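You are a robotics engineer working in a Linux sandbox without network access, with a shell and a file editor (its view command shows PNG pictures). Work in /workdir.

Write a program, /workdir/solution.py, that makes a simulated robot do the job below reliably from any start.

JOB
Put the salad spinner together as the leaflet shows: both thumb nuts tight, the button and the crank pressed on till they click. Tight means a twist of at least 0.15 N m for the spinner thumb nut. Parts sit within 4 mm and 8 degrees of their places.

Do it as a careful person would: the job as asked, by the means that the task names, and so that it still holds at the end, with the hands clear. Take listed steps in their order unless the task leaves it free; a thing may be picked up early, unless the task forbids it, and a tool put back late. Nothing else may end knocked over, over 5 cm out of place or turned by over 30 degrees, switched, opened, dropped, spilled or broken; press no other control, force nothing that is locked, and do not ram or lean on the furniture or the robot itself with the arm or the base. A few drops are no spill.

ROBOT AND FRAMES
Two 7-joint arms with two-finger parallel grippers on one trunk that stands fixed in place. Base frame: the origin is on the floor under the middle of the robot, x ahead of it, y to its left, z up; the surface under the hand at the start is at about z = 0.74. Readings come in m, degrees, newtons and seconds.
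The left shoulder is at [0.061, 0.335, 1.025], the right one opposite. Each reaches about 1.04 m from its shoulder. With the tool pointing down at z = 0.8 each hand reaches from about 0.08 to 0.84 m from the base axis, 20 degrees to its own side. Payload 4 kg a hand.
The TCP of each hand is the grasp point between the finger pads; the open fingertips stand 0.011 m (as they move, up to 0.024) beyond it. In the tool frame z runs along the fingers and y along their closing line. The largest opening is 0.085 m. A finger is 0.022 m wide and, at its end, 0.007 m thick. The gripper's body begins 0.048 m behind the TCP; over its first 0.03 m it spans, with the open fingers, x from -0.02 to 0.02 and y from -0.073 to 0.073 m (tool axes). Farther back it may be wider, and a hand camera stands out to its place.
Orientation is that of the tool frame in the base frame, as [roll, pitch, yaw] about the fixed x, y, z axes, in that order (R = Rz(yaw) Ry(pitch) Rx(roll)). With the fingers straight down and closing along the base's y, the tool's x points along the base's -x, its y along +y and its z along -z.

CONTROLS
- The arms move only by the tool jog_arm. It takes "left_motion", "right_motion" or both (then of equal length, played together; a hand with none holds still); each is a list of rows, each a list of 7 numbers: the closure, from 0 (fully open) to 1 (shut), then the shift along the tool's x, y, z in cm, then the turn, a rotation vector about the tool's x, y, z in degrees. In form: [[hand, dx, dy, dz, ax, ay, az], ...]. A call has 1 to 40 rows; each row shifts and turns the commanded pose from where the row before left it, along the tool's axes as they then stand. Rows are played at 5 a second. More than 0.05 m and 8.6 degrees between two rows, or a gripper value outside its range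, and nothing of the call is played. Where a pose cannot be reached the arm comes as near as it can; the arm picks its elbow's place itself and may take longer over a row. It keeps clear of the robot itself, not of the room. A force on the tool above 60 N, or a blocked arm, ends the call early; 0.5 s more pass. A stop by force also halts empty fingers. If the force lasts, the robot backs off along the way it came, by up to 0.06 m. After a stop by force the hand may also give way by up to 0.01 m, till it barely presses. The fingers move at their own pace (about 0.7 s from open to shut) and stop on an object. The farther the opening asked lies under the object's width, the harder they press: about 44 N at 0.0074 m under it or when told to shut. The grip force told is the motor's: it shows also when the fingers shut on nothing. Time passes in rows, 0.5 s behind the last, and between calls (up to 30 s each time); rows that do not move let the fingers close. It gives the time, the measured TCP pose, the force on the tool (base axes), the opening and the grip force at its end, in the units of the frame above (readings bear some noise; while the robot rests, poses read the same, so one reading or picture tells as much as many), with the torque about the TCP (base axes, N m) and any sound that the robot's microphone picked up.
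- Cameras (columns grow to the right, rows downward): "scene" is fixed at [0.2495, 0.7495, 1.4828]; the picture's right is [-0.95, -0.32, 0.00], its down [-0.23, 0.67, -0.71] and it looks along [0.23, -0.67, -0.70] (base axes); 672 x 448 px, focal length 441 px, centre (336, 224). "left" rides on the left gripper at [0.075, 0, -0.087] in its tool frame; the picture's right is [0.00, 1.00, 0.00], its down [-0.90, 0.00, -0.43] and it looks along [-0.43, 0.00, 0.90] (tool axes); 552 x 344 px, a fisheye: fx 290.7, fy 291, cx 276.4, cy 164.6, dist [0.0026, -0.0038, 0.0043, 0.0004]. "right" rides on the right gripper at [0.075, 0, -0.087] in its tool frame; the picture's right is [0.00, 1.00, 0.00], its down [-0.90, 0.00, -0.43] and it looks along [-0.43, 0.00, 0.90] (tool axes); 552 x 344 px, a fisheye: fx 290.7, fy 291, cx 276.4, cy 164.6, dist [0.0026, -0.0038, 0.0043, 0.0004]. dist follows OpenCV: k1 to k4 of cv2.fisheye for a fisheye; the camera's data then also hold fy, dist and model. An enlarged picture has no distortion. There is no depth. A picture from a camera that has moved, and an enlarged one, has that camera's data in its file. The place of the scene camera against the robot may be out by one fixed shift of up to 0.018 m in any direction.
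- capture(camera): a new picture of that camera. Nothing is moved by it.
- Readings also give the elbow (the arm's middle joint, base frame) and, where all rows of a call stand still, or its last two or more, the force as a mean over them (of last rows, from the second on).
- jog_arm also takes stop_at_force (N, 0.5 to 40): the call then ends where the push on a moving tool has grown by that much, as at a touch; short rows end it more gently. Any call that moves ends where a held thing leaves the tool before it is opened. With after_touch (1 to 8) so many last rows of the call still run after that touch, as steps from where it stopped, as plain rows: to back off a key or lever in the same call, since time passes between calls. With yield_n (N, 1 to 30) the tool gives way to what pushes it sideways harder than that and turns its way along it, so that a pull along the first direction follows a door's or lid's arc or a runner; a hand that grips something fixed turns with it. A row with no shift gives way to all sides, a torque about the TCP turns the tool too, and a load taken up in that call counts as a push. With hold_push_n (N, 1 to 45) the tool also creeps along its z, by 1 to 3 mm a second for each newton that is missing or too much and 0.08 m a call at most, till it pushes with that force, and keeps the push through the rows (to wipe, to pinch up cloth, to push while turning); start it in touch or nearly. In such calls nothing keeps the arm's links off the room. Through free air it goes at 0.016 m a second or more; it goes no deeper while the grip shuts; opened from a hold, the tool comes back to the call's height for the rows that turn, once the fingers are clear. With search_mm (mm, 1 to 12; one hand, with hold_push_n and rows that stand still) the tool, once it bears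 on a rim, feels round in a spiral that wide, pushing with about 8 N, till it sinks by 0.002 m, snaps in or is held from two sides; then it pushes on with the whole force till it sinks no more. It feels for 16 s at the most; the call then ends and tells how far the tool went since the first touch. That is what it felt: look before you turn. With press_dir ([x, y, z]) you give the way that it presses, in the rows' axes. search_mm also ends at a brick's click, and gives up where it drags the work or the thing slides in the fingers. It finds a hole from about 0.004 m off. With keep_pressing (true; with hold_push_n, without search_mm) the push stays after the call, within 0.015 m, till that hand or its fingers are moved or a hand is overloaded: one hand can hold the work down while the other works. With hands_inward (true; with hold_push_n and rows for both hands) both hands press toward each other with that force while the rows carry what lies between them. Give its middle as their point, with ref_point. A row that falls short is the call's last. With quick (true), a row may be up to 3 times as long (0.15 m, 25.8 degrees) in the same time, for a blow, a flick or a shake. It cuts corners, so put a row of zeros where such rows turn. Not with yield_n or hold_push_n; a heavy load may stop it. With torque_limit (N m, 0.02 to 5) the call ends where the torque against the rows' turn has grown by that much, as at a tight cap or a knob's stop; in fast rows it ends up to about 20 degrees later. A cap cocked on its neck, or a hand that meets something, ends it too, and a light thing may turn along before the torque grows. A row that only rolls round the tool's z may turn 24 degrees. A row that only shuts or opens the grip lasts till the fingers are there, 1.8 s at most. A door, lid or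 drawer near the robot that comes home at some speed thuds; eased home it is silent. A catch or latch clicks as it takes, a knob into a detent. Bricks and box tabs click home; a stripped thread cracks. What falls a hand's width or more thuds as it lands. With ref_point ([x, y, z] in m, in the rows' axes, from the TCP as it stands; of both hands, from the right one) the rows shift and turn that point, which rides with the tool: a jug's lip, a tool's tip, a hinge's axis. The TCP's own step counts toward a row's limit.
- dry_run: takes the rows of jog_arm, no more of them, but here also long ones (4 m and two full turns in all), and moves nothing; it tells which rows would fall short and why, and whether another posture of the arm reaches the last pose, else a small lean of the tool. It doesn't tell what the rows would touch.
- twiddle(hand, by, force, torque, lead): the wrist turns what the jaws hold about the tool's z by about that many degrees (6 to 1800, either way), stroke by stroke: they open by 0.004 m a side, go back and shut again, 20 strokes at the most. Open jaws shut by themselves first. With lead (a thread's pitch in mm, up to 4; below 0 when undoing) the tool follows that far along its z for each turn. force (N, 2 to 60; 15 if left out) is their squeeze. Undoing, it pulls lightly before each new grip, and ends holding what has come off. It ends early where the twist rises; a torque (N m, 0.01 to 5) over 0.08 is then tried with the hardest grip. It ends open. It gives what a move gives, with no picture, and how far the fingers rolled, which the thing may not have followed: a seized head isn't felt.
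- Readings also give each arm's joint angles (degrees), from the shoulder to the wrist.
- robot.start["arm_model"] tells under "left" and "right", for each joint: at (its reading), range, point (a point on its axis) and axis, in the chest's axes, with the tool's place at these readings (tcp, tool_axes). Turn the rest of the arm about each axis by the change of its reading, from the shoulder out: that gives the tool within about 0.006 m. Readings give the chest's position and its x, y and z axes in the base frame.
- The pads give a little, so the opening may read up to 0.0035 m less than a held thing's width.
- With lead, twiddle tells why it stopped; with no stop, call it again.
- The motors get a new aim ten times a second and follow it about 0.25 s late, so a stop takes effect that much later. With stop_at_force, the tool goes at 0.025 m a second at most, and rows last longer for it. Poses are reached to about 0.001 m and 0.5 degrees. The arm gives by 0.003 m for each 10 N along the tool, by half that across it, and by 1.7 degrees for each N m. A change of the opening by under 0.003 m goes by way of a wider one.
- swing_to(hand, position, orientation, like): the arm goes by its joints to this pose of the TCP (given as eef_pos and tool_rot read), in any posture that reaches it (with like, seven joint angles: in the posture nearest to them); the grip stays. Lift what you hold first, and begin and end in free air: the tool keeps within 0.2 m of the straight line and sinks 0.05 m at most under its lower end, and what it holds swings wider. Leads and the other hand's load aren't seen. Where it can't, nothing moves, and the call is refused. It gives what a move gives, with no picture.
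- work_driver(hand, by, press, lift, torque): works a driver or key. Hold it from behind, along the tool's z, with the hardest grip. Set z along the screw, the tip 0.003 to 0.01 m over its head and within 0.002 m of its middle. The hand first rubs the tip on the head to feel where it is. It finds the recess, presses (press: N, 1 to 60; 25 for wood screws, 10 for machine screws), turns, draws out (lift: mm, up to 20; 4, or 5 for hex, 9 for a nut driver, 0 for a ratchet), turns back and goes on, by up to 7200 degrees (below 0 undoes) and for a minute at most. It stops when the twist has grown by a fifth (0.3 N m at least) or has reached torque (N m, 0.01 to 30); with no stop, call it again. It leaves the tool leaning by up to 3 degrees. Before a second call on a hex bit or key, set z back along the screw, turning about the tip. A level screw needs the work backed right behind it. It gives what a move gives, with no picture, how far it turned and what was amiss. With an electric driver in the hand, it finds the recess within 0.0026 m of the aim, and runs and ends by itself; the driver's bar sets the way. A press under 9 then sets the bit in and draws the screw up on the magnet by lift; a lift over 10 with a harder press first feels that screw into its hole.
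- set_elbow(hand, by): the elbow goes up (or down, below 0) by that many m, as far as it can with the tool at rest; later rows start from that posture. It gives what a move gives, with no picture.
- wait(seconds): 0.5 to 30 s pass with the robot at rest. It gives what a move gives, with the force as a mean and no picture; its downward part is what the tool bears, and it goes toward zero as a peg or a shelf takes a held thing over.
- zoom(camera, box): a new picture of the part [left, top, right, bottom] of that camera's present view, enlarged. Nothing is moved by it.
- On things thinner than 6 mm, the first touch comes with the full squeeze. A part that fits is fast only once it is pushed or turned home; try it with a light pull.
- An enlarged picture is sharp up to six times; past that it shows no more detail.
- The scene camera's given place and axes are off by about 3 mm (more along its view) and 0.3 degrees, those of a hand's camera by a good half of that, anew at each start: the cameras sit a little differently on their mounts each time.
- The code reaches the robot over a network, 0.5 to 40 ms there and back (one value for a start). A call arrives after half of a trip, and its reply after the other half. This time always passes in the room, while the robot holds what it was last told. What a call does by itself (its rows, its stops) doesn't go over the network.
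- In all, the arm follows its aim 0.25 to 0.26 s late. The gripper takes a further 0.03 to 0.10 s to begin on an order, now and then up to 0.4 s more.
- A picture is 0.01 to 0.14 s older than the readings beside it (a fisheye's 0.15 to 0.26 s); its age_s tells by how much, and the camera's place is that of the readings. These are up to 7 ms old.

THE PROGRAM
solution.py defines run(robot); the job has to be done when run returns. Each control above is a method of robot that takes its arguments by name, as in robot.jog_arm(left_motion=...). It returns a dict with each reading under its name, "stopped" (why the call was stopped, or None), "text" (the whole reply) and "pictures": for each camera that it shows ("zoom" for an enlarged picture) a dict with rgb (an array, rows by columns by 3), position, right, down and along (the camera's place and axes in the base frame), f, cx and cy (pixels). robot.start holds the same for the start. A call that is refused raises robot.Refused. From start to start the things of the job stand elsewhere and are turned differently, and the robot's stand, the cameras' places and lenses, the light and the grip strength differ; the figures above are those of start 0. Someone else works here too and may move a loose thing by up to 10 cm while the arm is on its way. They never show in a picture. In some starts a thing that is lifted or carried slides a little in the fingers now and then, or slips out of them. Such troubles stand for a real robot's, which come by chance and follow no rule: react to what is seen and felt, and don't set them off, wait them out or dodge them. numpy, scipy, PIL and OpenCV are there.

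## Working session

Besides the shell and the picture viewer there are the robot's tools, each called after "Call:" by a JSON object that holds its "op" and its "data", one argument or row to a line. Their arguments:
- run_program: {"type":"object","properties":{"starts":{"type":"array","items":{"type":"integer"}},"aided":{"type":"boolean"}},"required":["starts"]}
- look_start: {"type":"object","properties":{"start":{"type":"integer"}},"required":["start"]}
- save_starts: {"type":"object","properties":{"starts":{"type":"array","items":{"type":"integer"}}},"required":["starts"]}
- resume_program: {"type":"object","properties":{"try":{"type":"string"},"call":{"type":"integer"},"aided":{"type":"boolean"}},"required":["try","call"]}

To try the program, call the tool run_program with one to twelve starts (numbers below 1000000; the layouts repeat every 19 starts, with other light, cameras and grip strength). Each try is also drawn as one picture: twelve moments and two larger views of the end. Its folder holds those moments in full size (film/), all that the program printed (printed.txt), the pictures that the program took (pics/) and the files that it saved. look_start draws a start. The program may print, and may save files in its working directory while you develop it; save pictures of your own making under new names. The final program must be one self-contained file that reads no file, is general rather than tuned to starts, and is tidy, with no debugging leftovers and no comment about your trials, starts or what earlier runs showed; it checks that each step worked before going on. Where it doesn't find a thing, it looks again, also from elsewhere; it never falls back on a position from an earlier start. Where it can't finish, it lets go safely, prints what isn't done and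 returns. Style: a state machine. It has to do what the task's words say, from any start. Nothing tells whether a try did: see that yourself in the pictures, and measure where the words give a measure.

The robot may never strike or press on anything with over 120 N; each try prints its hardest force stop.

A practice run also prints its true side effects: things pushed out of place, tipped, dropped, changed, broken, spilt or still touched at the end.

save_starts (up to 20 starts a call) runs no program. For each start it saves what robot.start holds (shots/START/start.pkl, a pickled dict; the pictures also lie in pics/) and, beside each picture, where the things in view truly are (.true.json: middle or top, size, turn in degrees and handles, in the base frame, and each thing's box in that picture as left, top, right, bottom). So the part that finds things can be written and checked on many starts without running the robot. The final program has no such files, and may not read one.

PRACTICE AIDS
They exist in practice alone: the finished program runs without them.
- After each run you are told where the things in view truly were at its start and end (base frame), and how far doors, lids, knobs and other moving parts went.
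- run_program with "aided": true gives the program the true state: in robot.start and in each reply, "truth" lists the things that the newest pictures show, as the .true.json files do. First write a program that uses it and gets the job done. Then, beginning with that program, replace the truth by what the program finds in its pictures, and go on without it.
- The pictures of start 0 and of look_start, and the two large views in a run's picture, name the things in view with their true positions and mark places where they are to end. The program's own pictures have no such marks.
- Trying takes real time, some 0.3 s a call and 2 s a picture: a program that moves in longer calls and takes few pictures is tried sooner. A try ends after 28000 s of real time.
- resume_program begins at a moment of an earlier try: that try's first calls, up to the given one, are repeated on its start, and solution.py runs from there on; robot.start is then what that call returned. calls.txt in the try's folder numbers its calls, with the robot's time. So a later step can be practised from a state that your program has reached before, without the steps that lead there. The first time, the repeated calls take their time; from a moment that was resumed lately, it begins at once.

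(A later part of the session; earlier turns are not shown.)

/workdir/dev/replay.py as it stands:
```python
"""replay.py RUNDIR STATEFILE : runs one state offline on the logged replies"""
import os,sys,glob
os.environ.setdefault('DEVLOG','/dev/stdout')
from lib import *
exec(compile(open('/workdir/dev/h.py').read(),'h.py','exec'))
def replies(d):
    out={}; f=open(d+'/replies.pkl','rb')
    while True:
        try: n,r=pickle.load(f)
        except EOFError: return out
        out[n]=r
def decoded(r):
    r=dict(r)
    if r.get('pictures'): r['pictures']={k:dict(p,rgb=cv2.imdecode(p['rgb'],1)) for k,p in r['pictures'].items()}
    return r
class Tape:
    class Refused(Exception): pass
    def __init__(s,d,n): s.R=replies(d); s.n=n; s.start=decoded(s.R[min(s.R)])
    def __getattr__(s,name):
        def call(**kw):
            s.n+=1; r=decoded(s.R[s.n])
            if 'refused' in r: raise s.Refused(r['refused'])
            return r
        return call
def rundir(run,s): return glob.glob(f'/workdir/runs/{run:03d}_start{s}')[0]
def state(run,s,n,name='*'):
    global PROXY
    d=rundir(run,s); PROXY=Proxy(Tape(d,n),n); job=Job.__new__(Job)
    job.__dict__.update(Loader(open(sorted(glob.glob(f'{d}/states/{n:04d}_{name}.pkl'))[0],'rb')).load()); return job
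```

Call:
{"op": "run_program", "data": {
  "starts": [0,2,3,7],
  "aided": true
}}

```text
start 0: the program ran to its end; ended at 1219 s after 751 calls; force stops 0; side effects: none; picture: runs/015_start0/film.png
truly, at the start (base frame, m): spinner bowl middle [0.384, -0.075, 0.79], turned 1.0 degrees; pivot bush middle [0.398, 0.403, 0.748], turned 71.0 degrees; spinner basket middle [0.615, 0.295, 0.787], turned 162.0 degrees; drive disc middle [0.377, 0.146, 0.769], turned 10.0 degrees; spinner lid middle [0.531, -0.295, 0.771], turned -90.0 degrees; red pinion middle [0.304, -0.538, 0.748], turned 22.0 degrees; blue idler gear middle [0.387, -0.219, 0.756], turned 62.0 degrees; orange crank gear middle [0.365, -0.492, 0.768], turned -144.0 degrees; brake plunger middle [0.573, -0.469, 0.766], turned -123.0 degrees; gear cover middle [0.405, -0.321, 0.759], turned -90.0 degrees; spinner thumb nut middle [0.366, 0.451, 0.747], turned 90.0 degrees; spinner thumb nut middle [0.43, 0.308, 0.755], turned -13.0 degrees; brake button middle [0.496, 0.292, 0.755], turned -62.0 degrees; spinner crank middle [0.493, -0.524, 0.757], turned 169.0 degrees; grey salad spinner board middle [0.471, -0.345, 0.752], turned -90.0 degrees; white salad spinner board middle [0.471, 0.205, 0.744], turned -90.0 degrees
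truly, at the end (base frame, m): spinner bowl middle [0.383, -0.072, 0.79], turned -1.0 degrees; pivot bush middle [0.384, -0.073, 0.752], turned -32.0 degrees; spinner basket middle [0.384, -0.073, 0.786], turned 61.0 degrees; drive disc middle [0.384, -0.072, 0.84], turned -7.0 degrees; spinner lid middle [0.384, -0.072, 0.856], turned -85.0 degrees; red pinion middle [0.385, -0.072, 0.851], turned 7.0 degrees; blue idler gear middle [0.386, -0.094, 0.851], turned 177.0 degrees; orange crank gear middle [0.389, -0.126, 0.863], turned -82.0 degrees; brake plunger middle [0.381, -0.048, 0.861], turned -40.0 degrees; gear cover middle [0.385, -0.079, 0.855], turned -84.0 degrees; spinner thumb nut middle [0.366, 0.451, 0.747], turned 90.0 degrees; spinner thumb nut middle [0.426, 0.1, 0.755], turned -73.0 degrees; brake button middle [0.496, 0.292, 0.755], turned -62.0 degrees; spinner crank middle [0.493, -0.524, 0.757], turned 169.0 degrees; white salad spinner board middle [0.471, 0.205, 0.744], turned -90.0 degrees; grey salad spinner board middle [0.471, -0.345, 0.752], turned -90.0 degrees
Stopped: the left arm was stopped on its way
Not done: thumb nut, thumb nut, brake button, crank
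done 9 calls 751 cpu 230 0:survey:t arm was stopped on its way 4:take:on is no longer where it was 4:search 9:carry:t arm was stopped on its way 9:put_down 9:carry:t arm was stopped on its way 9:put_down 9:carry:t arm was stopped on its way 9:put_down 9:carry:t arm was stopped on its way 9:put_down 9:carry:t arm was stopped on its way 9:put_down 9:carry:t arm was stopped on its way 9:put_down 9:carry:t arm was stopped on its way 9:put_down 9:carry:t arm was stopped on its way 9:put_down 9:carry:t arm was stopped on its way 9:put_down

start 2: the program ran to its end; ended at 1681 s after 1104 calls; force stops 0; side effects: none; picture: runs/015_start2/film.png
truly, at the start (base frame, m): spinner bowl middle [0.503, 0.13, 0.79], turned -81.0 degrees; pivot bush middle [0.28, 0.482, 0.748], turned 17.0 degrees; spinner basket middle [0.584, 0.495, 0.787], turned 74.0 degrees; drive disc middle [0.395, 0.339, 0.769], turned -90.0 degrees; spinner lid middle [0.531, -0.095, 0.771], turned -90.0 degrees; red pinion middle [0.317, 0.052, 0.748], turned -107.0 degrees; blue idler gear middle [0.523, -0.34, 0.748], turned -175.0 degrees; orange crank gear middle [0.289, -0.041, 0.76], turned -75.0 degrees; brake plunger middle [0.493, -0.222, 0.766], turned -178.0 degrees; gear cover middle [0.405, -0.121, 0.759], turned -90.0 degrees; spinner thumb nut middle [0.356, 0.176, 0.747], turned -129.0 degrees; spinner thumb nut middle [0.435, 0.512, 0.755], turned 151.0 degrees; brake button middle [0.528, 0.345, 0.755], turned 47.0 degrees; spinner crank middle [0.38, -0.287, 0.765], turned 78.0 degrees; white salad spinner board middle [0.471, 0.405, 0.744], turned -90.0 degrees; grey salad spinner board middle [0.471, -0.145, 0.752], turned -90.0 degrees
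truly, at the end (base frame, m): spinner bowl middle [0.499, 0.138, 0.79], turned -81.0 degrees; pivot bush middle [0.499, 0.138, 0.752], turned -81.0 degrees; spinner basket middle [0.499, 0.138, 0.786], turned -23.0 degrees; drive disc middle [0.499, 0.138, 0.84], turned -111.0 degrees; spinner lid middle [0.5, 0.138, 0.856], turned -93.0 degrees; red pinion middle [0.5, 0.138, 0.851], turned 129.0 degrees; blue idler gear middle [0.498, 0.116, 0.851], turned -120.0 degrees; orange crank gear middle [0.497, 0.084, 0.863], turned -94.0 degrees; brake plunger middle [0.502, 0.162, 0.861], turned -82.0 degrees; gear cover middle [0.501, 0.131, 0.855], turned -93.0 degrees; spinner thumb nut middle [0.516, 0.124, 0.874], turned 129.0 degrees; spinner thumb nut middle [0.503, 0.194, 0.874], turned -115.0 degrees; brake button middle [0.502, 0.162, 0.878], turned -30.0 degrees; spinner crank middle [0.476, 0.085, 0.892], turned -92.0 degrees; grey salad spinner board middle [0.471, -0.145, 0.752], turned -90.0 degrees; white salad spinner board middle [0.471, 0.405, 0.744], turned -90.0 degrees
The salad spinner is put together.
done 13 calls 1104 cpu 294 12:carry:t arm was stopped on its way 12:recover:k slipped out of the fingers 12:search 12:put_down

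start 3: the program ran to its end; ended at 735 s after 450 calls; force stops 0; side effects: none; picture: runs/015_start3/film.png
truly, at the start (base frame, m): spinner bowl middle [0.544, 0.027, 0.79], turned 175.0 degrees; pivot bush middle [0.3, 0.462, 0.748], turned 54.0 degrees; spinner basket middle [0.609, 0.449, 0.787], turned -123.0 degrees; drive disc middle [0.395, 0.239, 0.769], turned -90.0 degrees; spinner lid middle [0.531, -0.195, 0.771], turned -90.0 degrees; red pinion middle [0.301, -0.331, 0.752], turned -100.0 degrees; blue idler gear middle [0.323, -0.047, 0.748], turned 137.0 degrees; orange crank gear middle [0.537, -0.432, 0.76], turned 179.0 degrees; brake plunger middle [0.338, -0.404, 0.758], turned 105.0 degrees; gear cover middle [0.405, -0.221, 0.759], turned -90.0 degrees; spinner thumb nut middle [0.52, 0.196, 0.755], turned 73.0 degrees; spinner thumb nut middle [0.282, 0.18, 0.747], turned -153.0 degrees; brake button middle [0.349, 0.348, 0.755], turned -106.0 degrees; spinner crank middle [0.534, -0.387, 0.758], turned 146.0 degrees; white salad spinner board middle [0.471, 0.305, 0.744], turned -90.0 degrees; grey salad spinner board middle [0.471, -0.245, 0.752], turned -90.0 degrees
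truly, at the end (base frame, m): spinner bowl middle [0.538, 0.031, 0.79], turned 175.0 degrees; pivot bush middle [0.538, 0.032, 0.752], turned 98.0 degrees; spinner basket middle [0.538, 0.032, 0.786], turned -155.0 degrees; drive disc middle [0.537, 0.032, 0.84], turned -110.0 degrees; spinner lid middle [0.538, 0.032, 0.856], turned -93.0 degrees; red pinion middle [0.538, 0.032, 0.851], turned -166.0 degrees; blue idler gear middle [0.537, 0.01, 0.851], turned 145.0 degrees; orange crank gear middle [0.535, -0.022, 0.863], turned -131.0 degrees; brake plunger middle [0.338, -0.404, 0.758], turned 105.0 degrees; gear cover middle [0.405, -0.221, 0.759], turned -90.0 degrees; spinner thumb nut middle [0.52, 0.196, 0.755], turned 73.0 degrees; spinner thumb nut middle [0.282, 0.18, 0.747], turned -153.0 degrees; brake button middle [0.349, 0.348, 0.755], turned -106.0 degrees; spinner crank middle [0.534, -0.387, 0.758], turned 146.0 degrees; white salad spinner board middle [0.471, 0.305, 0.744], turned -90.0 degrees; grey salad spinner board middle [0.471, -0.245, 0.752], turned -90.0 degrees
Stopped: the right arm was stopped on its way
Not done: brake plunger, gear cover, thumb nut, thumb nut, brake button, crank
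done 7 calls 450 cpu 145 0:put_down 1:carry:t arm was stopped on its way 1:recover:t slipped out of the fingers 1:search 4:put_down 7:find:t arm was stopped on its way 7:find:t arm was stopped on its way 7:find:t arm was stopped on its way 7:find:t arm was stopped on its way 7:find:t arm was stopped on its way 7:find:t arm was stopped on its way 7:find:t arm was stopped on its way 7:find:t arm was stopped on its way 7:find:t arm was stopped on its way

start 7: the program ran to its end; ended at 735 s after 424 calls; force stops 0; side effects: none; picture: runs/015_start7/film.png
truly, at the start (base frame, m): spinner bowl middle [0.425, -0.131, 0.79], turned -94.0 degrees; pivot bush middle [0.292, -0.031, 0.748], turned 161.0 degrees; spinner basket middle [0.486, 0.296, 0.787], turned -25.0 degrees; drive disc middle [0.345, 0.089, 0.769], turned -90.0 degrees; spinner lid middle [0.481, -0.345, 0.771], turned -90.0 degrees; red pinion middle [0.558, -0.151, 0.748], turned -117.0 degrees; blue idler gear middle [0.359, -0.264, 0.756], turned 130.0 degrees; orange crank gear middle [0.371, -0.486, 0.768], turned 44.0 degrees; brake plunger middle [0.233, -0.248, 0.746], turned 90.0 degrees; gear cover middle [0.355, -0.371, 0.759], turned -90.0 degrees; spinner thumb nut middle [0.266, 0.253, 0.755], turned -108.0 degrees; spinner thumb nut middle [0.477, 0.148, 0.755], turned 7.0 degrees; brake button middle [0.269, 0.2, 0.755], turned -41.0 degrees; spinner crank middle [0.518, -0.629, 0.757], turned 120.0 degrees; grey salad spinner board middle [0.421, -0.395, 0.752], turned -90.0 degrees; white salad spinner board middle [0.421, 0.155, 0.744], turned -90.0 degrees
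truly, at the end (base frame, m): spinner bowl middle [0.426, -0.132, 0.79], turned -95.0 degrees; pivot bush middle [0.426, -0.132, 0.752], turned -174.0 degrees; spinner basket middle [0.425, -0.132, 0.786], turned -66.0 degrees; drive disc middle [0.425, -0.132, 0.84], turned -97.0 degrees; spinner lid middle [0.426, -0.132, 0.856], turned -88.0 degrees; red pinion middle [0.425, -0.132, 0.851], turned 169.0 degrees; blue idler gear middle [0.427, -0.154, 0.851], turned -71.0 degrees; orange crank gear middle [0.428, -0.186, 0.863], turned 92.0 degrees; brake plunger middle [0.233, -0.248, 0.746], turned 90.0 degrees; gear cover middle [0.355, -0.371, 0.759], turned -90.0 degrees; spinner thumb nut middle [0.266, 0.253, 0.755], turned -108.0 degrees; spinner thumb nut middle [0.477, 0.148, 0.755], turned 7.0 degrees; brake button middle [0.269, 0.2, 0.755], turned -41.0 degrees; spinner crank middle [0.518, -0.629, 0.757], turned 120.0 degrees; white salad spinner board middle [0.421, 0.155, 0.744], turned -90.0 degrees; grey salad spinner board middle [0.421, -0.395, 0.752], turned -90.0 degrees
Stopped: the brake plunger cannot be reached where it is
Not done: brake plunger, gear cover, thumb nut, thumb nut, brake button, crank
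done 7 calls 424 cpu 220 0:prepare:t arm was stopped on its way 0:prepare:t arm was stopped on its way 4:put_down 5:take: well on the blue idler gear 7:find:annot be reached where it is 7:find:annot be reached where it is 7:find:annot be reached where it is 7:find:annot be reached where it is 7:find:annot be reached where it is 7:find:annot be reached where it is 7:find:annot be reached where it is 7:find:annot be reached where it is 7:find:annot be reached where it is
```

```bash
cd /workdir/runs; for s in 0 2 3 7; do echo "--- $s"; grep -B2 "TROUBLE.*stopped on its way" 015_start$s/log.txt | grep -v "^--" | head -9 | cut -c1-380; done
```

```text
--- 0
    sightings lid [('0.95', array([ 534.3, -292.7,  772.3])), ('0.93', array([ 534.4, -290.7,  774.2])), ('0.61', array([802.3,  53.2, 845.8])), ('0.61', array([796.4,  56.6, 851.8]))]
  #40 56s l jog_16  [ 545.3 -158.7 1036.6] yaw86.2 [-14.4   7.3] F [ 0.2 -0.5  0.5] Mz-0.02 gap85.4/0N j7 49 el [ 36  10 121] left hand out of reach, approached as far as the arm can: row 13 (row 13: joint 4 at its end (1 is at the shoulder); short by 0.007 m and 2.0 degrees)
   TROUBLE 0 survey the left arm was stopped on its way
  #556 879s l jog_1  [433.3 307.2 812.9] yaw-179.9 [ 0.8 10.5] F [ 0.  -0.1 -0.1] Mz-0.01 gap25.0/44N j7 -50 el [ 34  52 128] 
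  #557 882s l jog_11  [394.6  61.9 924.6] yaw147.1 [5.2 8.1] F [-0.2  0.3 -0.7] Mz-0.02 gap25.0/44N j7 -52 el [ 41  35 125] left hand out of reach, approached as far as the arm can: row 9 (row 9: joint 1 at its end (1 is at the shoulder); short by 0.018 m and 2.0 degrees)
   TROUBLE 9 carry the left arm was stopped on its way
  #579 918s l jog_3  [395.8 101.1 878. ] yaw147.2 [0.6 0.6] F [ 0.  -0.4  0. ] Mz-0.01 gap24.8/44N j7 -54 el [ 39  40 128] 
  #580 920s l jog_6  [385.7  34.8 924.7] yaw140.7 [0.  0.4] F [-0.7 -0.4  0.9] Mz0.01 gap24.8/44N j7 -51 el [ 39  34 128] left hand out of reach, approached as far as the arm can: row 4 (row 4: joint 1 at its end (1 is at the shoulder); short by 0.004 m and 0.0 degrees)
   TROUBLE 9 carry the left arm was stopped on its way
--- 2
  #1030 1532s r jog_1  [ 365.9 -283.9  815.7] yaw157.1 [12.6 39.2] F [ 0.2  0.4 -0.4] Mz-0.03 gap19.1/33N j7 9 el [ 38 -22 127] 
  #1031 1535s r jog_27  [ 404.4 -169.3  837.5] yaw-143.9 [ 7.  21.5] F [-0.4  1.1 -0.2] Mz-0.03 gap0.3/25N j7 43 el [ 30 -20 135] stopped in row 10 (right hand): the held thing left the tool; the commanded pose is now the measured one
   TROUBLE 12 carry the right arm was stopped on its way
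--- 3
  #124 222s l jog_1  [610.  448.8 814.3] yaw-171.6 [-0.4  0. ] F [ 0.3  0.3 -0.6] Mz0.00 gap28.0/43N j7 -12 el [ 35  47 130] 
  #125 224s l jog_13  [580.2 263.5 824.2] yaw170.9 [ 0.1 -0.2] F [ 0.7 -1.6  2.3] Mz0.00 gap0.0/31N j7 -18 el [ 35  38 132] stopped in row 7 (left hand): the held thing left the tool; the commanded pose is now the measured one
   TROUBLE 1 carry the left arm was stopped on its way
== 7 brake plunger find call 439
  #440 717s r jog_14  [ 223.2 -259.2 1038.4] yaw-179.5 [ -0.1 -18.6] F [ 0.   0.8 -0.7] Mz0.03 gap85.3/0N j7 -82 el [  7 -57 138] the right upper arm leant on something, up to 27 N stops so far: 1 stopped in row 14 (right hand): the arm was blocked (upper arm on something outside); the commanded pose is now the measured one
   TROUBLE 7 find the right arm was stopped on its way
== 7 brake plunger find call 440
  #441 719s r jog_2  [ 215.  -261.8 1038.2] yaw-179.3 [ -0.6 -18.6] F [ 0.4 -0.6  0. ] Mz0.01 gap85.3/0N j7 -82 el [  7 -57 137] the right upper arm leant on something, up to 28 N stops so far: 2 stopped in row 2 (right hand): the arm was blocked (upper arm on something outside); the commanded pose is now the measured one
   TROUBLE 7 find the right arm was stopped on its way
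--- 7
  #51 zoom l box=[261, 28, 445, 212]
  #52 93s l jog_6  [ 379.4 -209.  1039.1] yaw-178.2 [ -0.4 -17.7] F [ 6.7 25.4 -1. ] Mz0.11 gap83.3/0N j7 -67 el [ 15   8 135] 
   TROUBLE 0 prepare the left arm was stopped on its way
== 0 pivot bush prepare call 54
  #55 98s l jog_1  [ 359.2 -233.7 1039.2] yaw178.5 [  0.7 -18.1] F [-0.2 -0.3 -0.2] Mz0.05 gap85.4/0N j7 -66 el [ 14   5 133] 
   TROUBLE 0 prepare the left arm was stopped on its way
```

View /workdir/runs/015_start2/film.png

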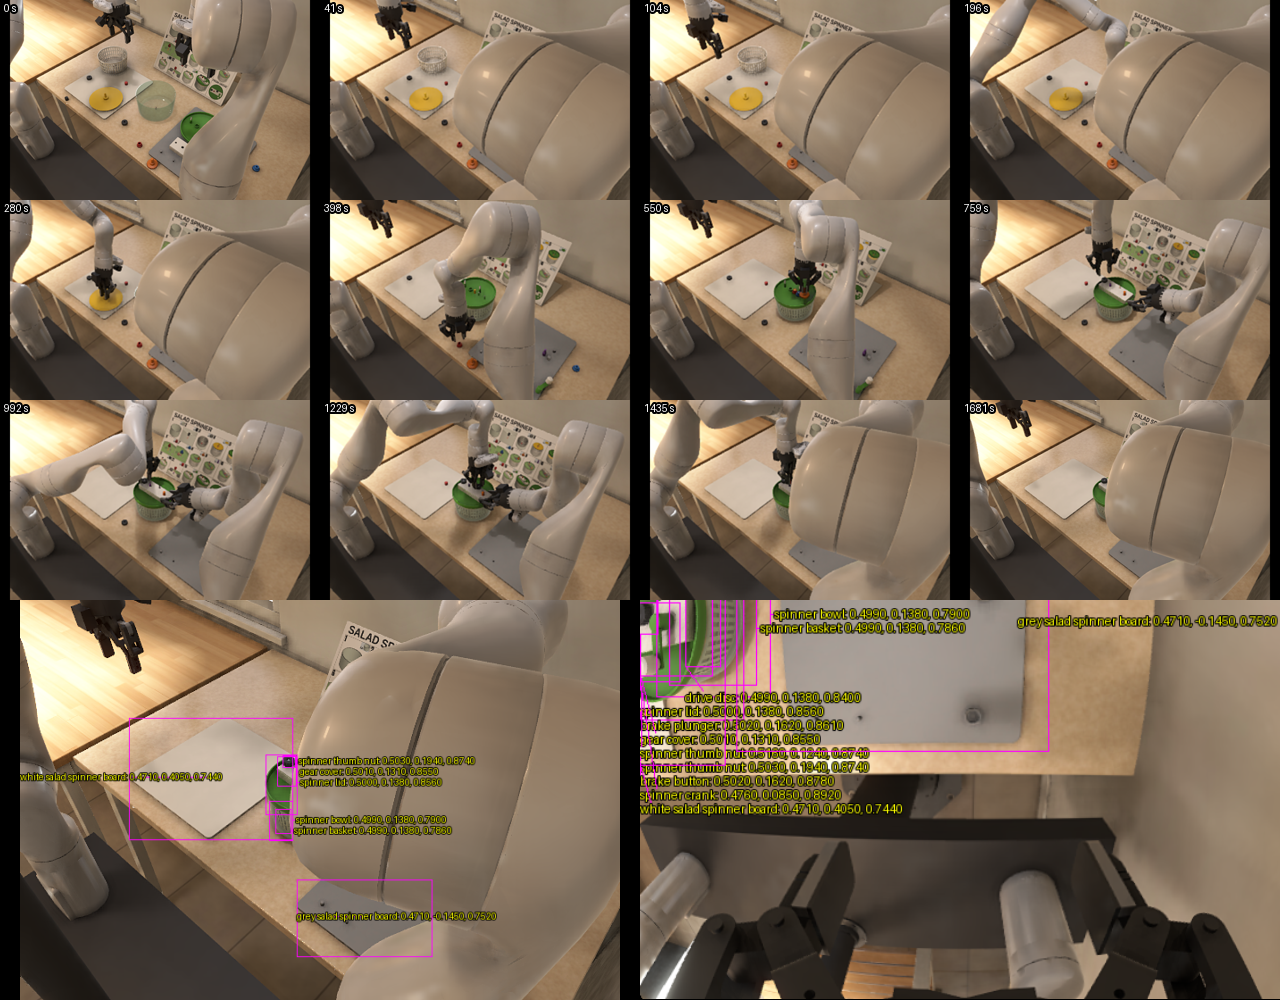

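```bash
cd /workdir/runs; cat > /workdir/dev/times.py <<'EOF'
import sys,glob,os,re,collections
for d in sys.argv[1:]:
    fs=sorted(glob.glob(d+'/states/*.pkl'),key=lambda f:os.path.getmtime(f)); T={}
    for l in open(d+'/log.txt'):
        m=re.match(r'  #(\d+) (\d+)s',l)
        if m: T[int(m[1])]=int(m[2])
    def sim(n): return max([v for k,v in T.items() if k<=n],default=0)
    tot=collections.defaultdict(lambda:[0,0,0,0])
    for a,b in zip(fs,fs[1:]):
        na,nb=(int(os.path.basename(x)[:4]) for x in (a,b)); k=os.path.basename(a)[5:-4]
        t=tot[k]; t[0]+=1; t[1]+=nb-na; t[2]+=sim(nb)-sim(na); t[3]+=os.path.getmtime(b)-os.path.getmtime(a)
    print(d,'total real %.0f'%(os.path.getmtime(fs[-1])-os.path.getmtime(fs[0])))
    print('  '+'; '.join('%s x%d %dc %ds real %.0f'%(k,*v) for k,v in tot.items()))
EOF
python3 /workdir/dev/times.py 015_start*; ls -la --time-style=full-iso 015_start2/states | awk '{print $7,$9}' | cut -c1-8,19- | tail -n +4 | sort | awk 'NR%6==1' | tr '\n' ';'
```

```text
015_start0 total real 2467
  survey x2 86c 114s real 247; recover x10 2c 2s real 3; prepare x20 22c 56s real 89; find x20 141c 178s real 401; take x19 142c 319s real 456; carry x18 45c 86s real 170; fit x9 187c 271s real 740; check x9 70c 73s real 165; search x1 6c 5s real 12; put_down x8 41c 96s real 185; give_up x1 0c 0s real 0
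015_start2 total real 7574
  survey x1 48c 65s real 166; prepare x16 31c 77s real 119; find x16 100c 146s real 379; take x15 109c 294s real 437; carry x14 38c 80s real 167; fit x13 192c 286s real 833; check x16 120c 126s real 291; screw x2 446c 567s real 5100; press x1 4c 10s real 33; recover x1 2c 2s real 4; search x1 6c 7s real 16; put_down x1 6c 15s real 29
015_start3 total real 1508
  survey x1 48c 64s real 162; prepare x20 14c 42s real 52; find x20 84c 130s real 244; take x10 72c 151s real 213; put_down x2 12c 28s real 57; carry x8 23c 44s real 84; fit x7 132c 210s real 561; check x7 55c 55s real 119; recover x9 2c 2s real 4; search x1 6c 5s real 12
015_start7 total real 1506
  survey x1 48c 64s real 160; prepare x20 19c 47s real 69; recover x11 4c 7s real 10; find x18 111c 148s real 380; take x9 66c 218s real 263; carry x7 21c 41s real 88; fit x7 92c 135s real 381; check x7 55c 57s real 124; put_down x1 6c 13s real 32
20:57:18 0000_survey.pkl;21:02:42 0079_check.pkl;21:06:42 0144_check.pkl;21:08:13 0176_check.pkl;21:10:22 0216_check.pkl;21:12:33 0249_check.pkl;21:14:22 0282_check.pkl;21:17:56 0342_check.pkl;21:19:50 0382_check.pkl;21:21:28 0413_check.pkl;21:23:53 0453_check.pkl;22:00:14 0687_carry.pkl;22:52:41 0964_prepare.pkl;22:55:00 0999_check.pkl;22:57:55 1033_find.pkl;22:59:16 1060_put_down.pkl;23:03:09 1094_check.pkl;
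```

```bash
cd /workdir/runs; awk '/== 9 thumb nut screw/,/== 9 thumb nut check/' 015_start2/log.txt | cut -c1-190 | sed 's/ el \[[^]]*\]//' > /tmp/s.txt; wc -l /tmp/s.txt; head -42 /tmp/s.txt; echo ...; tail -42 /tmp/s.txt
```

```text
209 /tmp/s.txt
== 9 thumb nut screw call 460
  #461 756s l jog_9  [501.9 192.2 938.7] yaw-115.6 [0.1 0.2] F [0.5 0.5 0.4] Mz0.01 gap35.7/0N j7 -92 
  #462 759s r jog_15  [499.8  16.  893.5] yaw89.7 [59.9 -0. ] F [ 0.6 -0.3  0. ] Mz0.02 gap68.2/0N j7 -34 
  #463 761s r jog_6 stop=5.0 [499.9  39.5 882.7] yaw89.8 [60.  -0.1] F [-0.4  0.1 -0.1] Mz0.00 gap68.2/0N j7 -33 
  #464 763s r jog_7 stop=5.0 [501.3  57.2 872.4] yaw89.7 [60.  -0.2] F [-1.  -0.3  0.7] Mz0.00 gap68.2/0N j7 -32 
  #465 764s r jog_1  [501.3  57.1 872.4] yaw89.8 [60.  -0.1] F [0.5 0.2 0.4] Mz0.00 gap52.1/33N j7 -32 
  #466 766s r wait seco=0.5 [501.3  57.1 872.4] yaw89.8 [60.  -0.1] F [ 0.2 -0.1 -0.6] Mz-0.03 gap52.1/33N j7 -32 
  #467 zoom l box=[229, 130, 321, 222]
    best_fit[screw] q0.75 thumb nut c[501.6 192.5 880.2] foot873.2 tilt0.0 yaw-89.6 | err [-0.4  1.5  0.2] true tilt 0 yaw 83.0
  #468 768s l jog_5 stop=5.0 [501.8 192.6 918. ] yaw-115.8 [0.1 0.3] F [-0.5  1.   0. ] Mz-0.04 gap35.7/0N j7 -93 
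  #469 770s l jog_8 stop=5.0 [501.6 192.3 903.8] yaw-115.8 [-0.2 -0.2] F [-0.5 -0.6 -0.2] Mz-0.01 gap35.7/0N j7 -94 
  #470 771s l jog_1  [502.  192.2 904. ] yaw-115.8 [-0.3 -0.2] F [ 1.6 -0.3  0.2] Mz0.02 gap25.2/32N j7 -93 
  #471 774s l jog_8 torq=0.12 [501.9 193.3 903.6] yaw76.3 [ 0. -0.] F [ 0.9 -2.2 -0.1] Mz0.03 gap25.2/32N j7 35 
  #472 775s l jog_1  [501.5 193.6 903.5] yaw76.2 [ 0. -0.] F [-0.5  0.4  0.4] Mz0.02 gap31.3/0N j7 35 
  #473 778s l jog_8  [500.1 192.5 903.8] yaw-115.4 [-0.2 -0. ] F [-1.2 -0.6  0.3] Mz-0.01 gap31.3/0N j7 -58 
  #474 778s l jog_1  [500.4 193.  903.6] yaw-115.6 [-0.1  0. ] F [ 0.1 -0.7 -0.2] Mz-0.02 gap31.3/0N j7 -58 
  #475 779s l jog_1  [501.5 193.4 904. ] yaw-115.5 [-0.1 -0. ] F [0.9 0.3 1.4] Mz0.03 gap24.8/33N j7 -58 
  #476 782s l jog_8 torq=0.12 [501.7 193.8 903.6] yaw76.5 [-0.1 -0.2] F [ 2.1 -1.5 -0.4] Mz0.03 gap24.8/33N j7 35 
  #477 783s l jog_1  [501.3 193.8 902.5] yaw76.6 [-0.2 -0.1] F [ 0.4  0.8 -1.1] Mz-0.04 gap30.7/0N j7 34 
  #478 785s l jog_8  [500.9 192.9 903.2] yaw-115.3 [-0.   0.1] F [-0.5 -0.5  0.3] Mz0.04 gap30.7/0N j7 -58 
  #479 786s l jog_1  [501.3 193.3 902.9] yaw-115.6 [0.  0.1] F [-0.3  0.4  0.5] Mz0.00 gap30.7/0N j7 -58 
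  #480 787s l jog_1  [501.6 192.9 902.9] yaw-115.6 [ 0. -0.] F [ 0.9 -0.9  0.4] Mz0.01 gap25.4/33N j7 -58 
  #481 790s l jog_8 torq=0.12 [502.8 193.7 902.6] yaw76.4 [ 0.  -0.3] F [ 0.8 -0.9  0.3] Mz-0.03 gap25.4/33N j7 35 
  #482 791s l jog_1  [501.7 193.  901.5] yaw76.5 [ 0.1 -0.2] F [ 0.2 -0.1 -0.5] Mz0.03 gap31.0/0N j7 34 
  #483 794s l jog_8  [501.8 192.5 902. ] yaw-115.5 [-0.1 -0. ] F [0.7 0.5 0.2] Mz0.02 gap31.0/0N j7 -58 
  #484 794s l jog_1  [501.9 192.9 901.7] yaw-115.6 [-0.1  0. ] F [ 0.2 -0.4 -0.7] Mz-0.01 gap31.0/0N j7 -57 
  #485 795s l jog_1  [502.  192.8 901.9] yaw-115.6 [-0.1 -0. ] F [ 0.6 -0.8  0.5] Mz0.00 gap24.3/33N j7 -57 
  #486 799s l jog_8 torq=0.12 [501.6 193.1 901.5] yaw76.4 [ 0.1 -0.3] F [1.  1.  0.3] Mz0.01 gap24.3/33N j7 34 
  #487 801s l jog_1  [501.6 193.2 901.6] yaw76.4 [ 0.1 -0.3] F [ 0.3  0.4 -0.6] Mz0.00 gap30.7/0N j7 34 
  #488 803s l jog_8  [501.8 192.2 901.1] yaw-115.5 [-0.1 -0. ] F [-0.3  0.1 -0.5] Mz-0.03 gap30.7/0N j7 -57 
  #489 804s l jog_1  [501.9 192.7 901.1] yaw-115.6 [-0.  -0.1] F [-0.2 -0.4  0. ] Mz0.00 gap30.7/0N j7 -57 
  #490 805s l jog_1  [502.1 192.7 901.2] yaw-115.6 [-0.  -0.1] F [ 0.8 -0.8  0.1] Mz-0.01 gap25.2/33N j7 -57 
  #491 808s l jog_8 torq=0.12 [502.  193.2 900.9] yaw76.2 [ 0.  -0.3] F [ 0.4  1.2 -0.3] Mz-0.02 gap25.2/32N j7 35 
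  #492 809s l jog_1  [501.5 192.8 901. ] yaw76.2 [ 0.  -0.3] F [ 0.3 -0.1  0.8] Mz0.01 gap31.2/0N j7 35 
  #493 812s l jog_8  [501.8 192.  900.3] yaw-115.4 [ 0.1 -0. ] F [ 0.   0.6 -0.2] Mz0.04 gap31.2/0N j7 -58 
  #494 813s l jog_1  [502.  192.1 901.6] yaw-115.6 [ 0.1 -0. ] F [0.2 0.7 0.3] Mz0.01 gap31.2/0N j7 -58 
  #495 814s l jog_1  [502.  192.2 901.6] yaw-115.6 [0.1 0. ] F [-0.1  0.3 -0.1] Mz0.04 gap24.7/33N j7 -58 
  #496 816s l jog_8 torq=0.12 [501.6 193.2 901.2] yaw76.3 [ 0.1 -0.3] F [1.8 1.2 0.7] Mz0.01 gap24.7/32N j7 35 
  #497 817s l jog_1  [500.7 192.6 901.1] yaw76.3 [ 0.1 -0.3] F [ 0.3  0.3 -0.2] Mz-0.03 gap31.0/0N j7 34 
  #498 820s l jog_8  [500.9 191.5 900.8] yaw-115.3 [-0.2 -0.1] F [0.9 0.5 0.2] Mz-0.02 gap31.0/0N j7 -58 
  #499 821s l jog_1  [501.1 192.  900.7] yaw-115.6 [-0.  -0.1] F [ 0.4 -0.3 -0.2] Mz-0.01 gap31.0/0N j7 -57 
  #500 822s l jog_1  [501.3 191.9 900.9] yaw-115.6 [-0.  -0.1] F [ 0.7 -1.6  0.2] Mz-0.01 gap25.2/32N j7 -57 
...
  #626 975s l wait seco=0.5 [503.5 192.1 897.5] yaw86.2 [ 0.1 -0.2] F [ 0.9 -0.2  0.7] Mz0.09 gap25.4/33N j7 106 
  #627 976s l jog_1  [503.6 192.2 897.5] yaw84.9 [ 0.1 -0.2] F [ 0.3 -0.3  0.2] Mz0.21 gap25.4/33N j7 106 
  #628 977s l wait seco=0.5 [503.5 192.2 897.5] yaw84.7 [ 0.1 -0.2] F [ 0.3 -0.4  0.4] Mz0.13 gap25.4/33N j7 107 
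  #629 977s l jog_1  [503.6 192.2 897.5] yaw83.4 [ 0.1 -0.2] F [-0.5 -0.5  0.1] Mz0.19 gap25.4/33N j7 108 
  #630 978s l wait seco=0.5 [503.5 192.2 897.5] yaw83.2 [ 0.1 -0.2] F [ 0.   0.  -0.4] Mz0.13 gap25.4/33N j7 108 
  #631 979s l jog_1  [503.2 192.6 897.5] yaw82.0 [ 0.1 -0.2] F [ 1.2 -1.5  0.1] Mz0.15 gap25.4/32N j7 109 
  #632 980s l wait seco=0.5 [503.3 192.4 897.5] yaw81.8 [ 0.1 -0.2] F [-0.1 -0.2  0.7] Mz0.07 gap25.4/33N j7 109 
  #633 981s l jog_1  [503.6 192.3 897.5] yaw80.3 [ 0.1 -0.2] F [ 0.8 -1.6  0. ] Mz0.19 gap25.4/33N j7 110 
  #634 982s l wait seco=0.5 [503.5 192.3 897.5] yaw80.1 [ 0.1 -0.2] F [ 0.9 -0.5  0. ] Mz0.11 gap25.4/33N j7 110 
  #635 983s l jog_1  [503.6 192.3 897.5] yaw79.0 [ 0.1 -0.2] F [ 0.7 -0.6  0.2] Mz0.19 gap25.4/33N j7 111 
  #636 984s l wait seco=0.5 [503.5 192.3 897.5] yaw78.8 [ 0.1 -0.2] F [ 1.5  0.1 -0.8] Mz0.11 gap25.4/32N j7 112 
  #637 984s l jog_1  [503.6 192.3 897.5] yaw77.5 [ 0.1 -0.2] F [ 0.3 -0.6 -0.2] Mz0.14 gap25.4/33N j7 113 
  #638 986s l wait seco=0.5 [503.5 192.3 897.5] yaw77.3 [ 0.1 -0.2] F [-0.3 -0.7 -0.5] Mz0.08 gap25.4/33N j7 113 
  #639 986s l jog_1  [503.7 192.2 897.5] yaw76.0 [ 0.  -0.2] F [0.5 1.1 0.5] Mz0.21 gap25.4/33N j7 114 
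  #640 987s l wait seco=0.5 [503.6 192.2 897.5] yaw75.7 [ 0.  -0.2] F [0.4 0.5 0.8] Mz0.05 gap25.4/33N j7 114 
  #641 988s l jog_1  [503.5 192.2 897.5] yaw75.7 [ 0.  -0.2] F [-0.4  0.   0.3] Mz0.01 gap30.9/0N j7 114 
  #642 992s l jog_9  [503.1 192.1 898.1] yaw-115.1 [0.2 0. ] F [ 0.  -0.6  0.4] Mz0.01 gap30.9/0N j7 -28 
  #643 992s l jog_1  [501.7 192.1 898. ] yaw-115.3 [0.1 0. ] F [-0.1 -0.1  0.2] Mz0.01 gap30.9/0N j7 -28 
  #644 993s l jog_1  [502.  192.  897.5] yaw-115.3 [ 0.1 -0. ] F [ 2.3 -2.   0.5] Mz0.06 gap24.5/32N j7 -28 
  #645 994s l jog_28 torq=0.12 [502.  192.1 897.5] yaw-116.1 [ 0.  -0.1] F [0.  0.1 1.6] Mz-0.10 gap24.5/33N j7 -27 stopped in row 2 (left hand): the torque grew by the amou
  #646 995s l jog_1  [502.2 192.3 897.5] yaw-116.9 [ 0.  -0.1] F [ 0.5 -0.6  0.2] Mz0.17 gap24.5/32N j7 -27 
  #647 996s l wait seco=0.5 [502.1 192.3 897.5] yaw-117.1 [ 0.  -0.1] F [ 0.5 -0.1  0.3] Mz0.05 gap24.5/33N j7 -26 
  #648 996s l jog_1  [502.5 192.3 897.4] yaw-118.5 [ 0.  -0.1] F [ 0.9 -0.1  0. ] Mz0.21 gap24.5/33N j7 -25 
  #649 998s l wait seco=0.5 [502.5 192.3 897.4] yaw-118.8 [ 0.  -0.1] F [ 0.5  0.6 -0.1] Mz0.11 gap24.5/33N j7 -25 
  #650 998s l jog_1  [502.7 192.4 897.4] yaw-119.9 [ 0.  -0.1] F [ 0.7 -1.1 -0.9] Mz0.19 gap24.5/33N j7 -24 
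  #651 999s l wait seco=0.5 [502.5 192.4 897.4] yaw-120.1 [ 0.  -0.1] F [0.2 1.3 0.2] Mz0.08 gap24.5/33N j7 -24 
  #652 1000s l jog_1  [502.1 192.2 897.4] yaw-121.5 [ 0.  -0.1] F [0.7 1.  0.1] Mz0.19 gap24.5/32N j7 -22 
  #653 1001s l wait seco=0.5 [501.8 192.2 897.5] yaw-121.7 [ 0.  -0.1] F [1.5 1.7 0.6] Mz0.12 gap24.5/33N j7 -22 
  #654 1002s l jog_1  [502.  192.3 897.5] yaw-123.0 [ 0.1 -0.2] F [ 2.3  1.7 -0.2] Mz0.16 gap24.5/33N j7 -21 
  #655 1003s l wait seco=0.5 [501.9 192.3 897.5] yaw-123.1 [ 0.1 -0.2] F [ 0.8  0.9 -0.2] Mz0.09 gap24.5/33N j7 -21 
  #656 1004s l jog_1  [502.1 192.4 897.5] yaw-124.4 [ 0.  -0.1] F [1.  0.3 0. ] Mz0.20 gap24.5/32N j7 -20 
  #657 1005s l wait seco=0.5 [502.  192.5 897.5] yaw-124.5 [ 0.  -0.1] F [-0.7  0.7 -0.4] Mz0.07 gap24.5/33N j7 -19 
  #658 1005s l jog_1  [502.3 192.5 897.5] yaw-125.7 [ 0.  -0.1] F [ 1.2 -0.3  0.8] Mz0.31 gap24.5/32N j7 -18 
  #659 1006s l wait seco=0.5 [502.6 192.5 897.6] yaw-125.8 [ 0.  -0.1] F [ 1.2 -1.   0.3] Mz0.29 gap24.5/32N j7 -18 
  #660 1007s l jog_1  [502.3 192.3 897.4] yaw-126.3 [ 0.  -0.1] F [ 0.4  0.6 -0.7] Mz-0.01 gap30.6/0N j7 -18 
  #661 1009s l jog_3  [501.7 191.8 933. ] yaw-126.3 [ 0.1 -0.2] F [-1.1 -0.8  0.1] Mz0.02 gap30.6/0N j7 -20 
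  #662 1010s r jog_1  [499.8  56.8 873.4] yaw88.3 [59.5 -0.3] F [0.5 0.1 0.1] Mz-0.01 gap68.3/0N j7 -34 
  #663 1011s r jog_3  [500.1  26.1 891.3] yaw88.2 [59.5 -0.4] F [ 0.4 -0.5  0.3] Mz0.02 gap68.3/0N j7 -35 
  #664 1011s r jog_1  [500.9  25.3 912.5] yaw88.2 [59.4 -0.4] F [-0.1 -0.1  0.5] Mz0.01 gap68.3/0N j7 -39 
  #665 1015s r jog_15  [ 359.1 -222.7 1060.4] yaw179.7 [0.  0.3] F [-0.2  0.3 -0.7] Mz-0.01 gap68.3/0N j7 -19 
  #666 1016s r set_ by=0.3 [ 359.  -222.6 1060.3] yaw179.7 [0.1 0.2] F [ 0.2  0.3 -0.1] Mz0.02 gap68.3/0N j7 -19 right hand out of reach, approached as far as the arm can: r
== 9 thumb nut check call 666
```

```bash
cd /workdir/runs; grep -E "torq|wait" /tmp/s.txt | sed -E 's/jog_//; s/ torq=0.12//; s/wait seco=0.5/w/; s/\[ *[-0-9.]+ +[-0-9.]+ *\] F/F/; s/gap.*j7 [-0-9]+//' | awk '{print}' | sed -n '14,70p' | cut -c1-110; echo; awk '/== 10 thumb nut screw/,/== 10 thumb nut check/' 015_start2/log.txt | grep -E "torq|wait" | sed -E 's/.*#([0-9]+) ([0-9]+s).*\] yaw([-0-9.]+).*Mz([-0-9.]+).*/\3:\4/' | tr '\n' ' '
```

```text
  #531 883s l 28 [501.5 192.5 898.6] yaw76.7 F [ 0.1 -0.8  0.3] Mz0.07  
  #536 892s l 28 [501.8 192.4 898.2] yaw-161.5 F [0.2 0.3 0.2] Mz-0.07  stopped in row 9 (left hand): the torq
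  #538 894s l w [502.  192.4 898.1] yaw-162.7 F [-0.4  0.4  1. ] Mz0.03  
  #540 895s l w [502.  192.4 898. ] yaw-164.3 F [ 1.1 -0.3  1.1] Mz0.03  
  #542 897s l w [502.  192.5 898. ] yaw-165.7 F [0.  1.5 0.3] Mz0.04  
  #544 899s l w [502.  192.5 898. ] yaw-167.1 F [-0.6 -0.1 -0.1] Mz0.06  
  #546 901s l w [501.7 192.7 898. ] yaw-168.8 F [ 0.1  0.6 -0.5] Mz0.02  
  #547 904s l 20 [501.5 192.5 897.9] yaw157.8 F [-0.3 -0.5 -0.3] Mz-0.13  stopped in row 7 (left hand): the to
  #549 906s l w [501.8 192.7 897.8] yaw156.6 F [-0.2  0.2  0. ] Mz0.05  
  #551 908s l w [501.4 192.9 897.4] yaw155.2 F [ 0.1 -0.2  0.2] Mz0.03  
  #553 910s l w [501.7 192.8 897.6] yaw153.7 F [ 0.1 -0.4  0.2] Mz0.06  
  #555 911s l w [501.7 192.8 897.7] yaw152.1 F [ 0.2  0.7 -0.2] Mz0.09  
  #557 913s l w [501.8 192.8 897.7] yaw150.6 F [-0.5  0.8  0.1] Mz0.02  
  #558 914s l 13 [501.8 192.6 897.8] yaw138.7 F [-0.6 -0.2  0. ] Mz-0.11  stopped in row 3 (left hand): the to
  #560 916s l w [502.4 192.4 897.4] yaw137.8 F [-0.5  0.6  0.4] Mz0.07  
  #562 918s l w [502.7 192.4 897.3] yaw136.2 F [-1.8 -0.2  0.5] Mz0.10  
  #564 920s l w [502.7 192.4 897.3] yaw134.6 F [-0.3  0.9  0.9] Mz0.06  
  #566 922s l w [502.7 192.4 897.3] yaw133.2 F [-1.   0.9 -0.1] Mz0.12  
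  #568 923s l w [502.8 191.9 897.3] yaw131.7 F [-0.7  1.9  0. ] Mz0.05  
  #569 924s l 10 [502.7 191.7 897.9] yaw128.5 F [0.  0.3 0.4] Mz-0.08  stopped in row 2 (left hand): the torqu
  #571 926s l w [503.  191.9 897.7] yaw127.5 F [0.  0.3 0.1] Mz0.08  
  #573 928s l w [503.  191.9 897.6] yaw126.1 F [-0.4  0.2 -0.4] Mz0.06  
  #575 930s l w [503.1 191.9 897.6] yaw124.6 F [0.  0.4 0.1] Mz0.09  
  #577 931s l w [503.1 191.9 897.6] yaw123.1 F [0.4 0.8 0.7] Mz0.07  
  #579 933s l w [503.2 191.9 897.6] yaw121.6 F [-0.4  0.9 -0.1] Mz0.10  
  #581 935s l w [503.2 192.  897.6] yaw120.0 F [ 0.2 -0.2  0.2] Mz0.05  
  #582 936s l 8 [503.2 191.9 897.6] yaw118.5 F [-0.9  0.9  0.5] Mz-0.06  stopped in row 2 (left hand): the tor
  #584 938s l w [503.2 192.2 897.6] yaw117.5 F [-0.2  0.5 -0.3] Mz0.09  
  #586 939s l w [503.2 192.2 897.6] yaw116.0 F [-0.1  0.7  0.8] Mz0.07  
  #588 941s l w [503.2 192.2 897.6] yaw114.5 F [0.5 0.1 1.2] Mz0.07  
  #590 943s l w [503.2 192.1 897.5] yaw112.9 F [-1.1 -0.1  2.5] Mz0.05  
  #592 945s l w [503.2 192.1 897.5] yaw111.5 F [ 1.2 -0.1 -0.9] Mz0.07  
  #594 946s l w [503.3 192.2 897.5] yaw110.1 F [-1.  0.  3.] Mz0.10  
  #596 948s l w [503.3 192.1 897.5] yaw108.4 F [ 0.6 -0.5 -0.7] Mz0.12  
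  #598 950s l w [503.3 192.1 897.5] yaw107.1 F [ 0.4 -0.8  0.2] Mz0.04  
  #599 951s l 6 [503.  192.  897.5] yaw106.2 F [-1.3  0.1  0.3] Mz-0.11  stopped in row 2 (left hand): the tor
  #601 953s l w [503.4 192.3 897.5] yaw105.2 F [-1.2 -0.3  0.2] Mz0.06  
  #603 954s l w [503.4 192.3 897.5] yaw103.8 F [ 0.1 -0.3  0. ] Mz0.08  
  #605 956s l w [503.4 192.2 897.5] yaw102.2 F [-0.4 -0.2  0. ] Mz0.05  
  #607 958s l w [503.4 192.2 897.5] yaw100.8 F [-0.2  0.7  0.3] Mz0.08  
  #609 960s l w [503.4 192.2 897.5] yaw99.3 F [ 1.  -0.5  0.2] Mz0.11  
  #611 962s l w [503.4 192.2 897.5] yaw97.7 F [0.3 0.  0.9] Mz0.04  
  #612 962s l 4 [503.3 192.1 897.5] yaw96.1 F [-0.3 -0.2  0.2] Mz-0.13  stopped in row 2 (left hand): the torq
  #614 964s l w [503.4 192.2 897.5] yaw95.3 F [ 1.1  0.4 -0.6] Mz0.06  
  #616 966s l w [503.5 192.2 897.5] yaw93.7 F [-0.8 -0.1  0. ] Mz0.08  
  #618 968s l w [503.5 192.2 897.5] yaw92.2 F [ 0.  -0.3  0.7] Mz0.08  
  #620 970s l w [503.  191.9 897.5] yaw90.6 F [1.5 1.6 0.6] Mz0.08  
  #622 971s l w [503.1 192.  897.5] yaw89.3 F [ 0.1  1.  -0.2] Mz0.10  
  #624 973s l w [503.3 192.1 897.5] yaw87.8 F [0.6 0.7 0.7] Mz0.09  
  #626 975s l w [503.5 192.1 897.5] yaw86.2 F [ 0.9 -0.2  0.7] Mz0.09  
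  #628 977s l w [503.5 192.2 897.5] yaw84.7 F [ 0.3 -0.4  0.4] Mz0.13  
  #630 978s l w [503.5 192.2 897.5] yaw83.2 F [ 0.   0.  -0.4] Mz0.13  
  #632 980s l w [503.3 192.4 897.5] yaw81.8 F [-0.1 -0.2  0.7] Mz0.07  
  #634 982s l w [503.5 192.3 897.5] yaw80.1 F [ 0.9 -0.5  0. ] Mz0.11  
  #636 984s l w [503.5 192.3 897.5] yaw78.8 F [ 1.5  0.1 -0.8] Mz0.11  
  #638 986s l w [503.5 192.3 897.5] yaw77.3 F [-0.3 -0.7 -0.5] Mz0.08  
  #640 987s l w [503.6 192.2 897.5] yaw75.7 F [0.4 0.5 0.8] Mz0.05  

88.4:-0.05 69.5:-0.03 69.5:-0.03 69.2:-0.06 69.1:-0.02 69.2:-0.03 69.2:-0.01 69.4:-0.01 69.1:0.00 69.1:0.00 69.4:-0.02 69.3:-0.03 69.5:0.01 69.6:0.04 173.4:-0.01 172.0:0.04 170.6:0.06 169.2:0.01 167.6:0.05 166.0:0.05 128.0:-0.10 126.7:0.05 125.3:0.02 123.7:0.02 122.2:0.06 120.8:0.00 109.9:-0.11 109.1:0.05 107.6:0.04 106.2:0.05 104.3:0.09 102.9:0.03 101.4:-0.08 100.1:0.06 98.7:0.02 97.2:0.12 95.7:0.09 94.2:0.06 92.6:0.08 91.1:0.11 89.7:0.05 88.6:-0.02 87.1:0.13 85.6:0.09 84.3:0.03 82.9:0.06 81.5:0.05 79.7:-0.08 78.7:0.02 77.2:0.05 75.8:0.14 74.2:0.13 72.8:0.06 71.4:0.12 69.7:0.10 -122.9:-0.16 -124.2:0.05 -125.7:0.12 -127.2:0.04 -128.6:0.11 -130.0:0.08 -131.5:0.10 -133.2:0.08 -134.5:0.09 -136.1:0.10 -137.6:0.01 -139.0:-0.14 -140.2:0.11 -141.6:0.06 -143.1:0.02 -144.5:0.05 -146.0:0.06 -147.6:0.13 -149.3:0.11 -150.6:0.05 -151.8:-0.14 -152.8:-0.02 -154.2:0.10 -155.7:0.07 -157.2:0.05 -158.8:0.06 -160.2:0.07 -161.7:0.05 -162.2:-0.09 -163.4:0.07 -164.9:0.11 -166.2:0.12 -167.9:0.01 -169.3:0.08 -170.7:0.04 -171.9:-0.17 -172.6:0.12 -174.1:0.05 -175.6:0.11 -177.2:0.07 -178.4:0.34 
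```

```bash
cd /workdir/runs; for k in 9 10; do awk "/== $k thumb nut screw/,/== $k thumb nut check/" 015_start2/log.txt | grep -E " l jog_1 .*/3[0-9]N" | sed -E 's/.*#([0-9]+) ([0-9]+s).*\] yaw([-0-9.]+).*Mz([-0-9.]+).*/\3:\4/' | tr '\n' ' '; echo; echo; done; grep -h "stopped in row" /tmp/s.txt | head -1; grep -E "#(536|547) " 015_start2/log.txt | cut -c130-; cd ../dev; python3 - <<'EOF'
from replay import *
R=replies(rundir(15,2))
n=max(k for k,r in R.items() if r.get('truth'))
for t in R[n]['truth']:
    if 'nut' in t['name'] or 'crank'==t['name'][-5:] or 'button' in t['name']: print(t)
print(R[536]['text'][-420:])
EOF
ls ../runs/015_start2
```

```text
{'name': 'spinner thumb nut', 'centre': [0.516, 0.124, 0.874], 'size': [0.025, 0.025, 0.014], 'yaw': 129.0, 'tilt': 0, 'foot_top_z': [0.867, 0.881]}
{'name': 'spinner thumb nut', 'centre': [0.503, 0.194, 0.874], 'size': [0.025, 0.025, 0.014], 'yaw': -115.0, 'tilt': 0, 'foot_top_z': [0.867, 0.881]}
{'name': 'brake button', 'centre': [0.502, 0.162, 0.878], 'size': [0.016, 0.016, 0.014], 'yaw': -30.0, 'tilt': 0, 'foot_top_z': [0.871, 0.885]}
{'name': 'spinner crank', 'centre': [0.476, 0.085, 0.892], 'size': [0.02, 0.063, 0.046], 'yaw': -92.0, 'tilt': 0, 'foot_top_z': [0.869, 0.916]}
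_gap: 0.0521
right_gripper_force: 32.5
right_joint angles: [12.4, 48.0, -3.9, 104.5, -85.9, 54.2, -33.3]
right_elbow: [0.3666, -0.2657, 1.3062]
left joints allow a turn about the tool's z of: [270.0, -200.0]
chest position: [0.0, -0.0001, 1.0248]
chest axes: [[1.0, 0.0, 0.0], [0.0, 1.0, 0.0], [0.0, 0.0, 1.0]]
stopped in row 9 (left hand): the torque grew by the amount asked; the commanded pose is now the measured one
calls.txt
film
film.png
log.txt
pics
printed.txt
replies.pkl
solution.py
states
```

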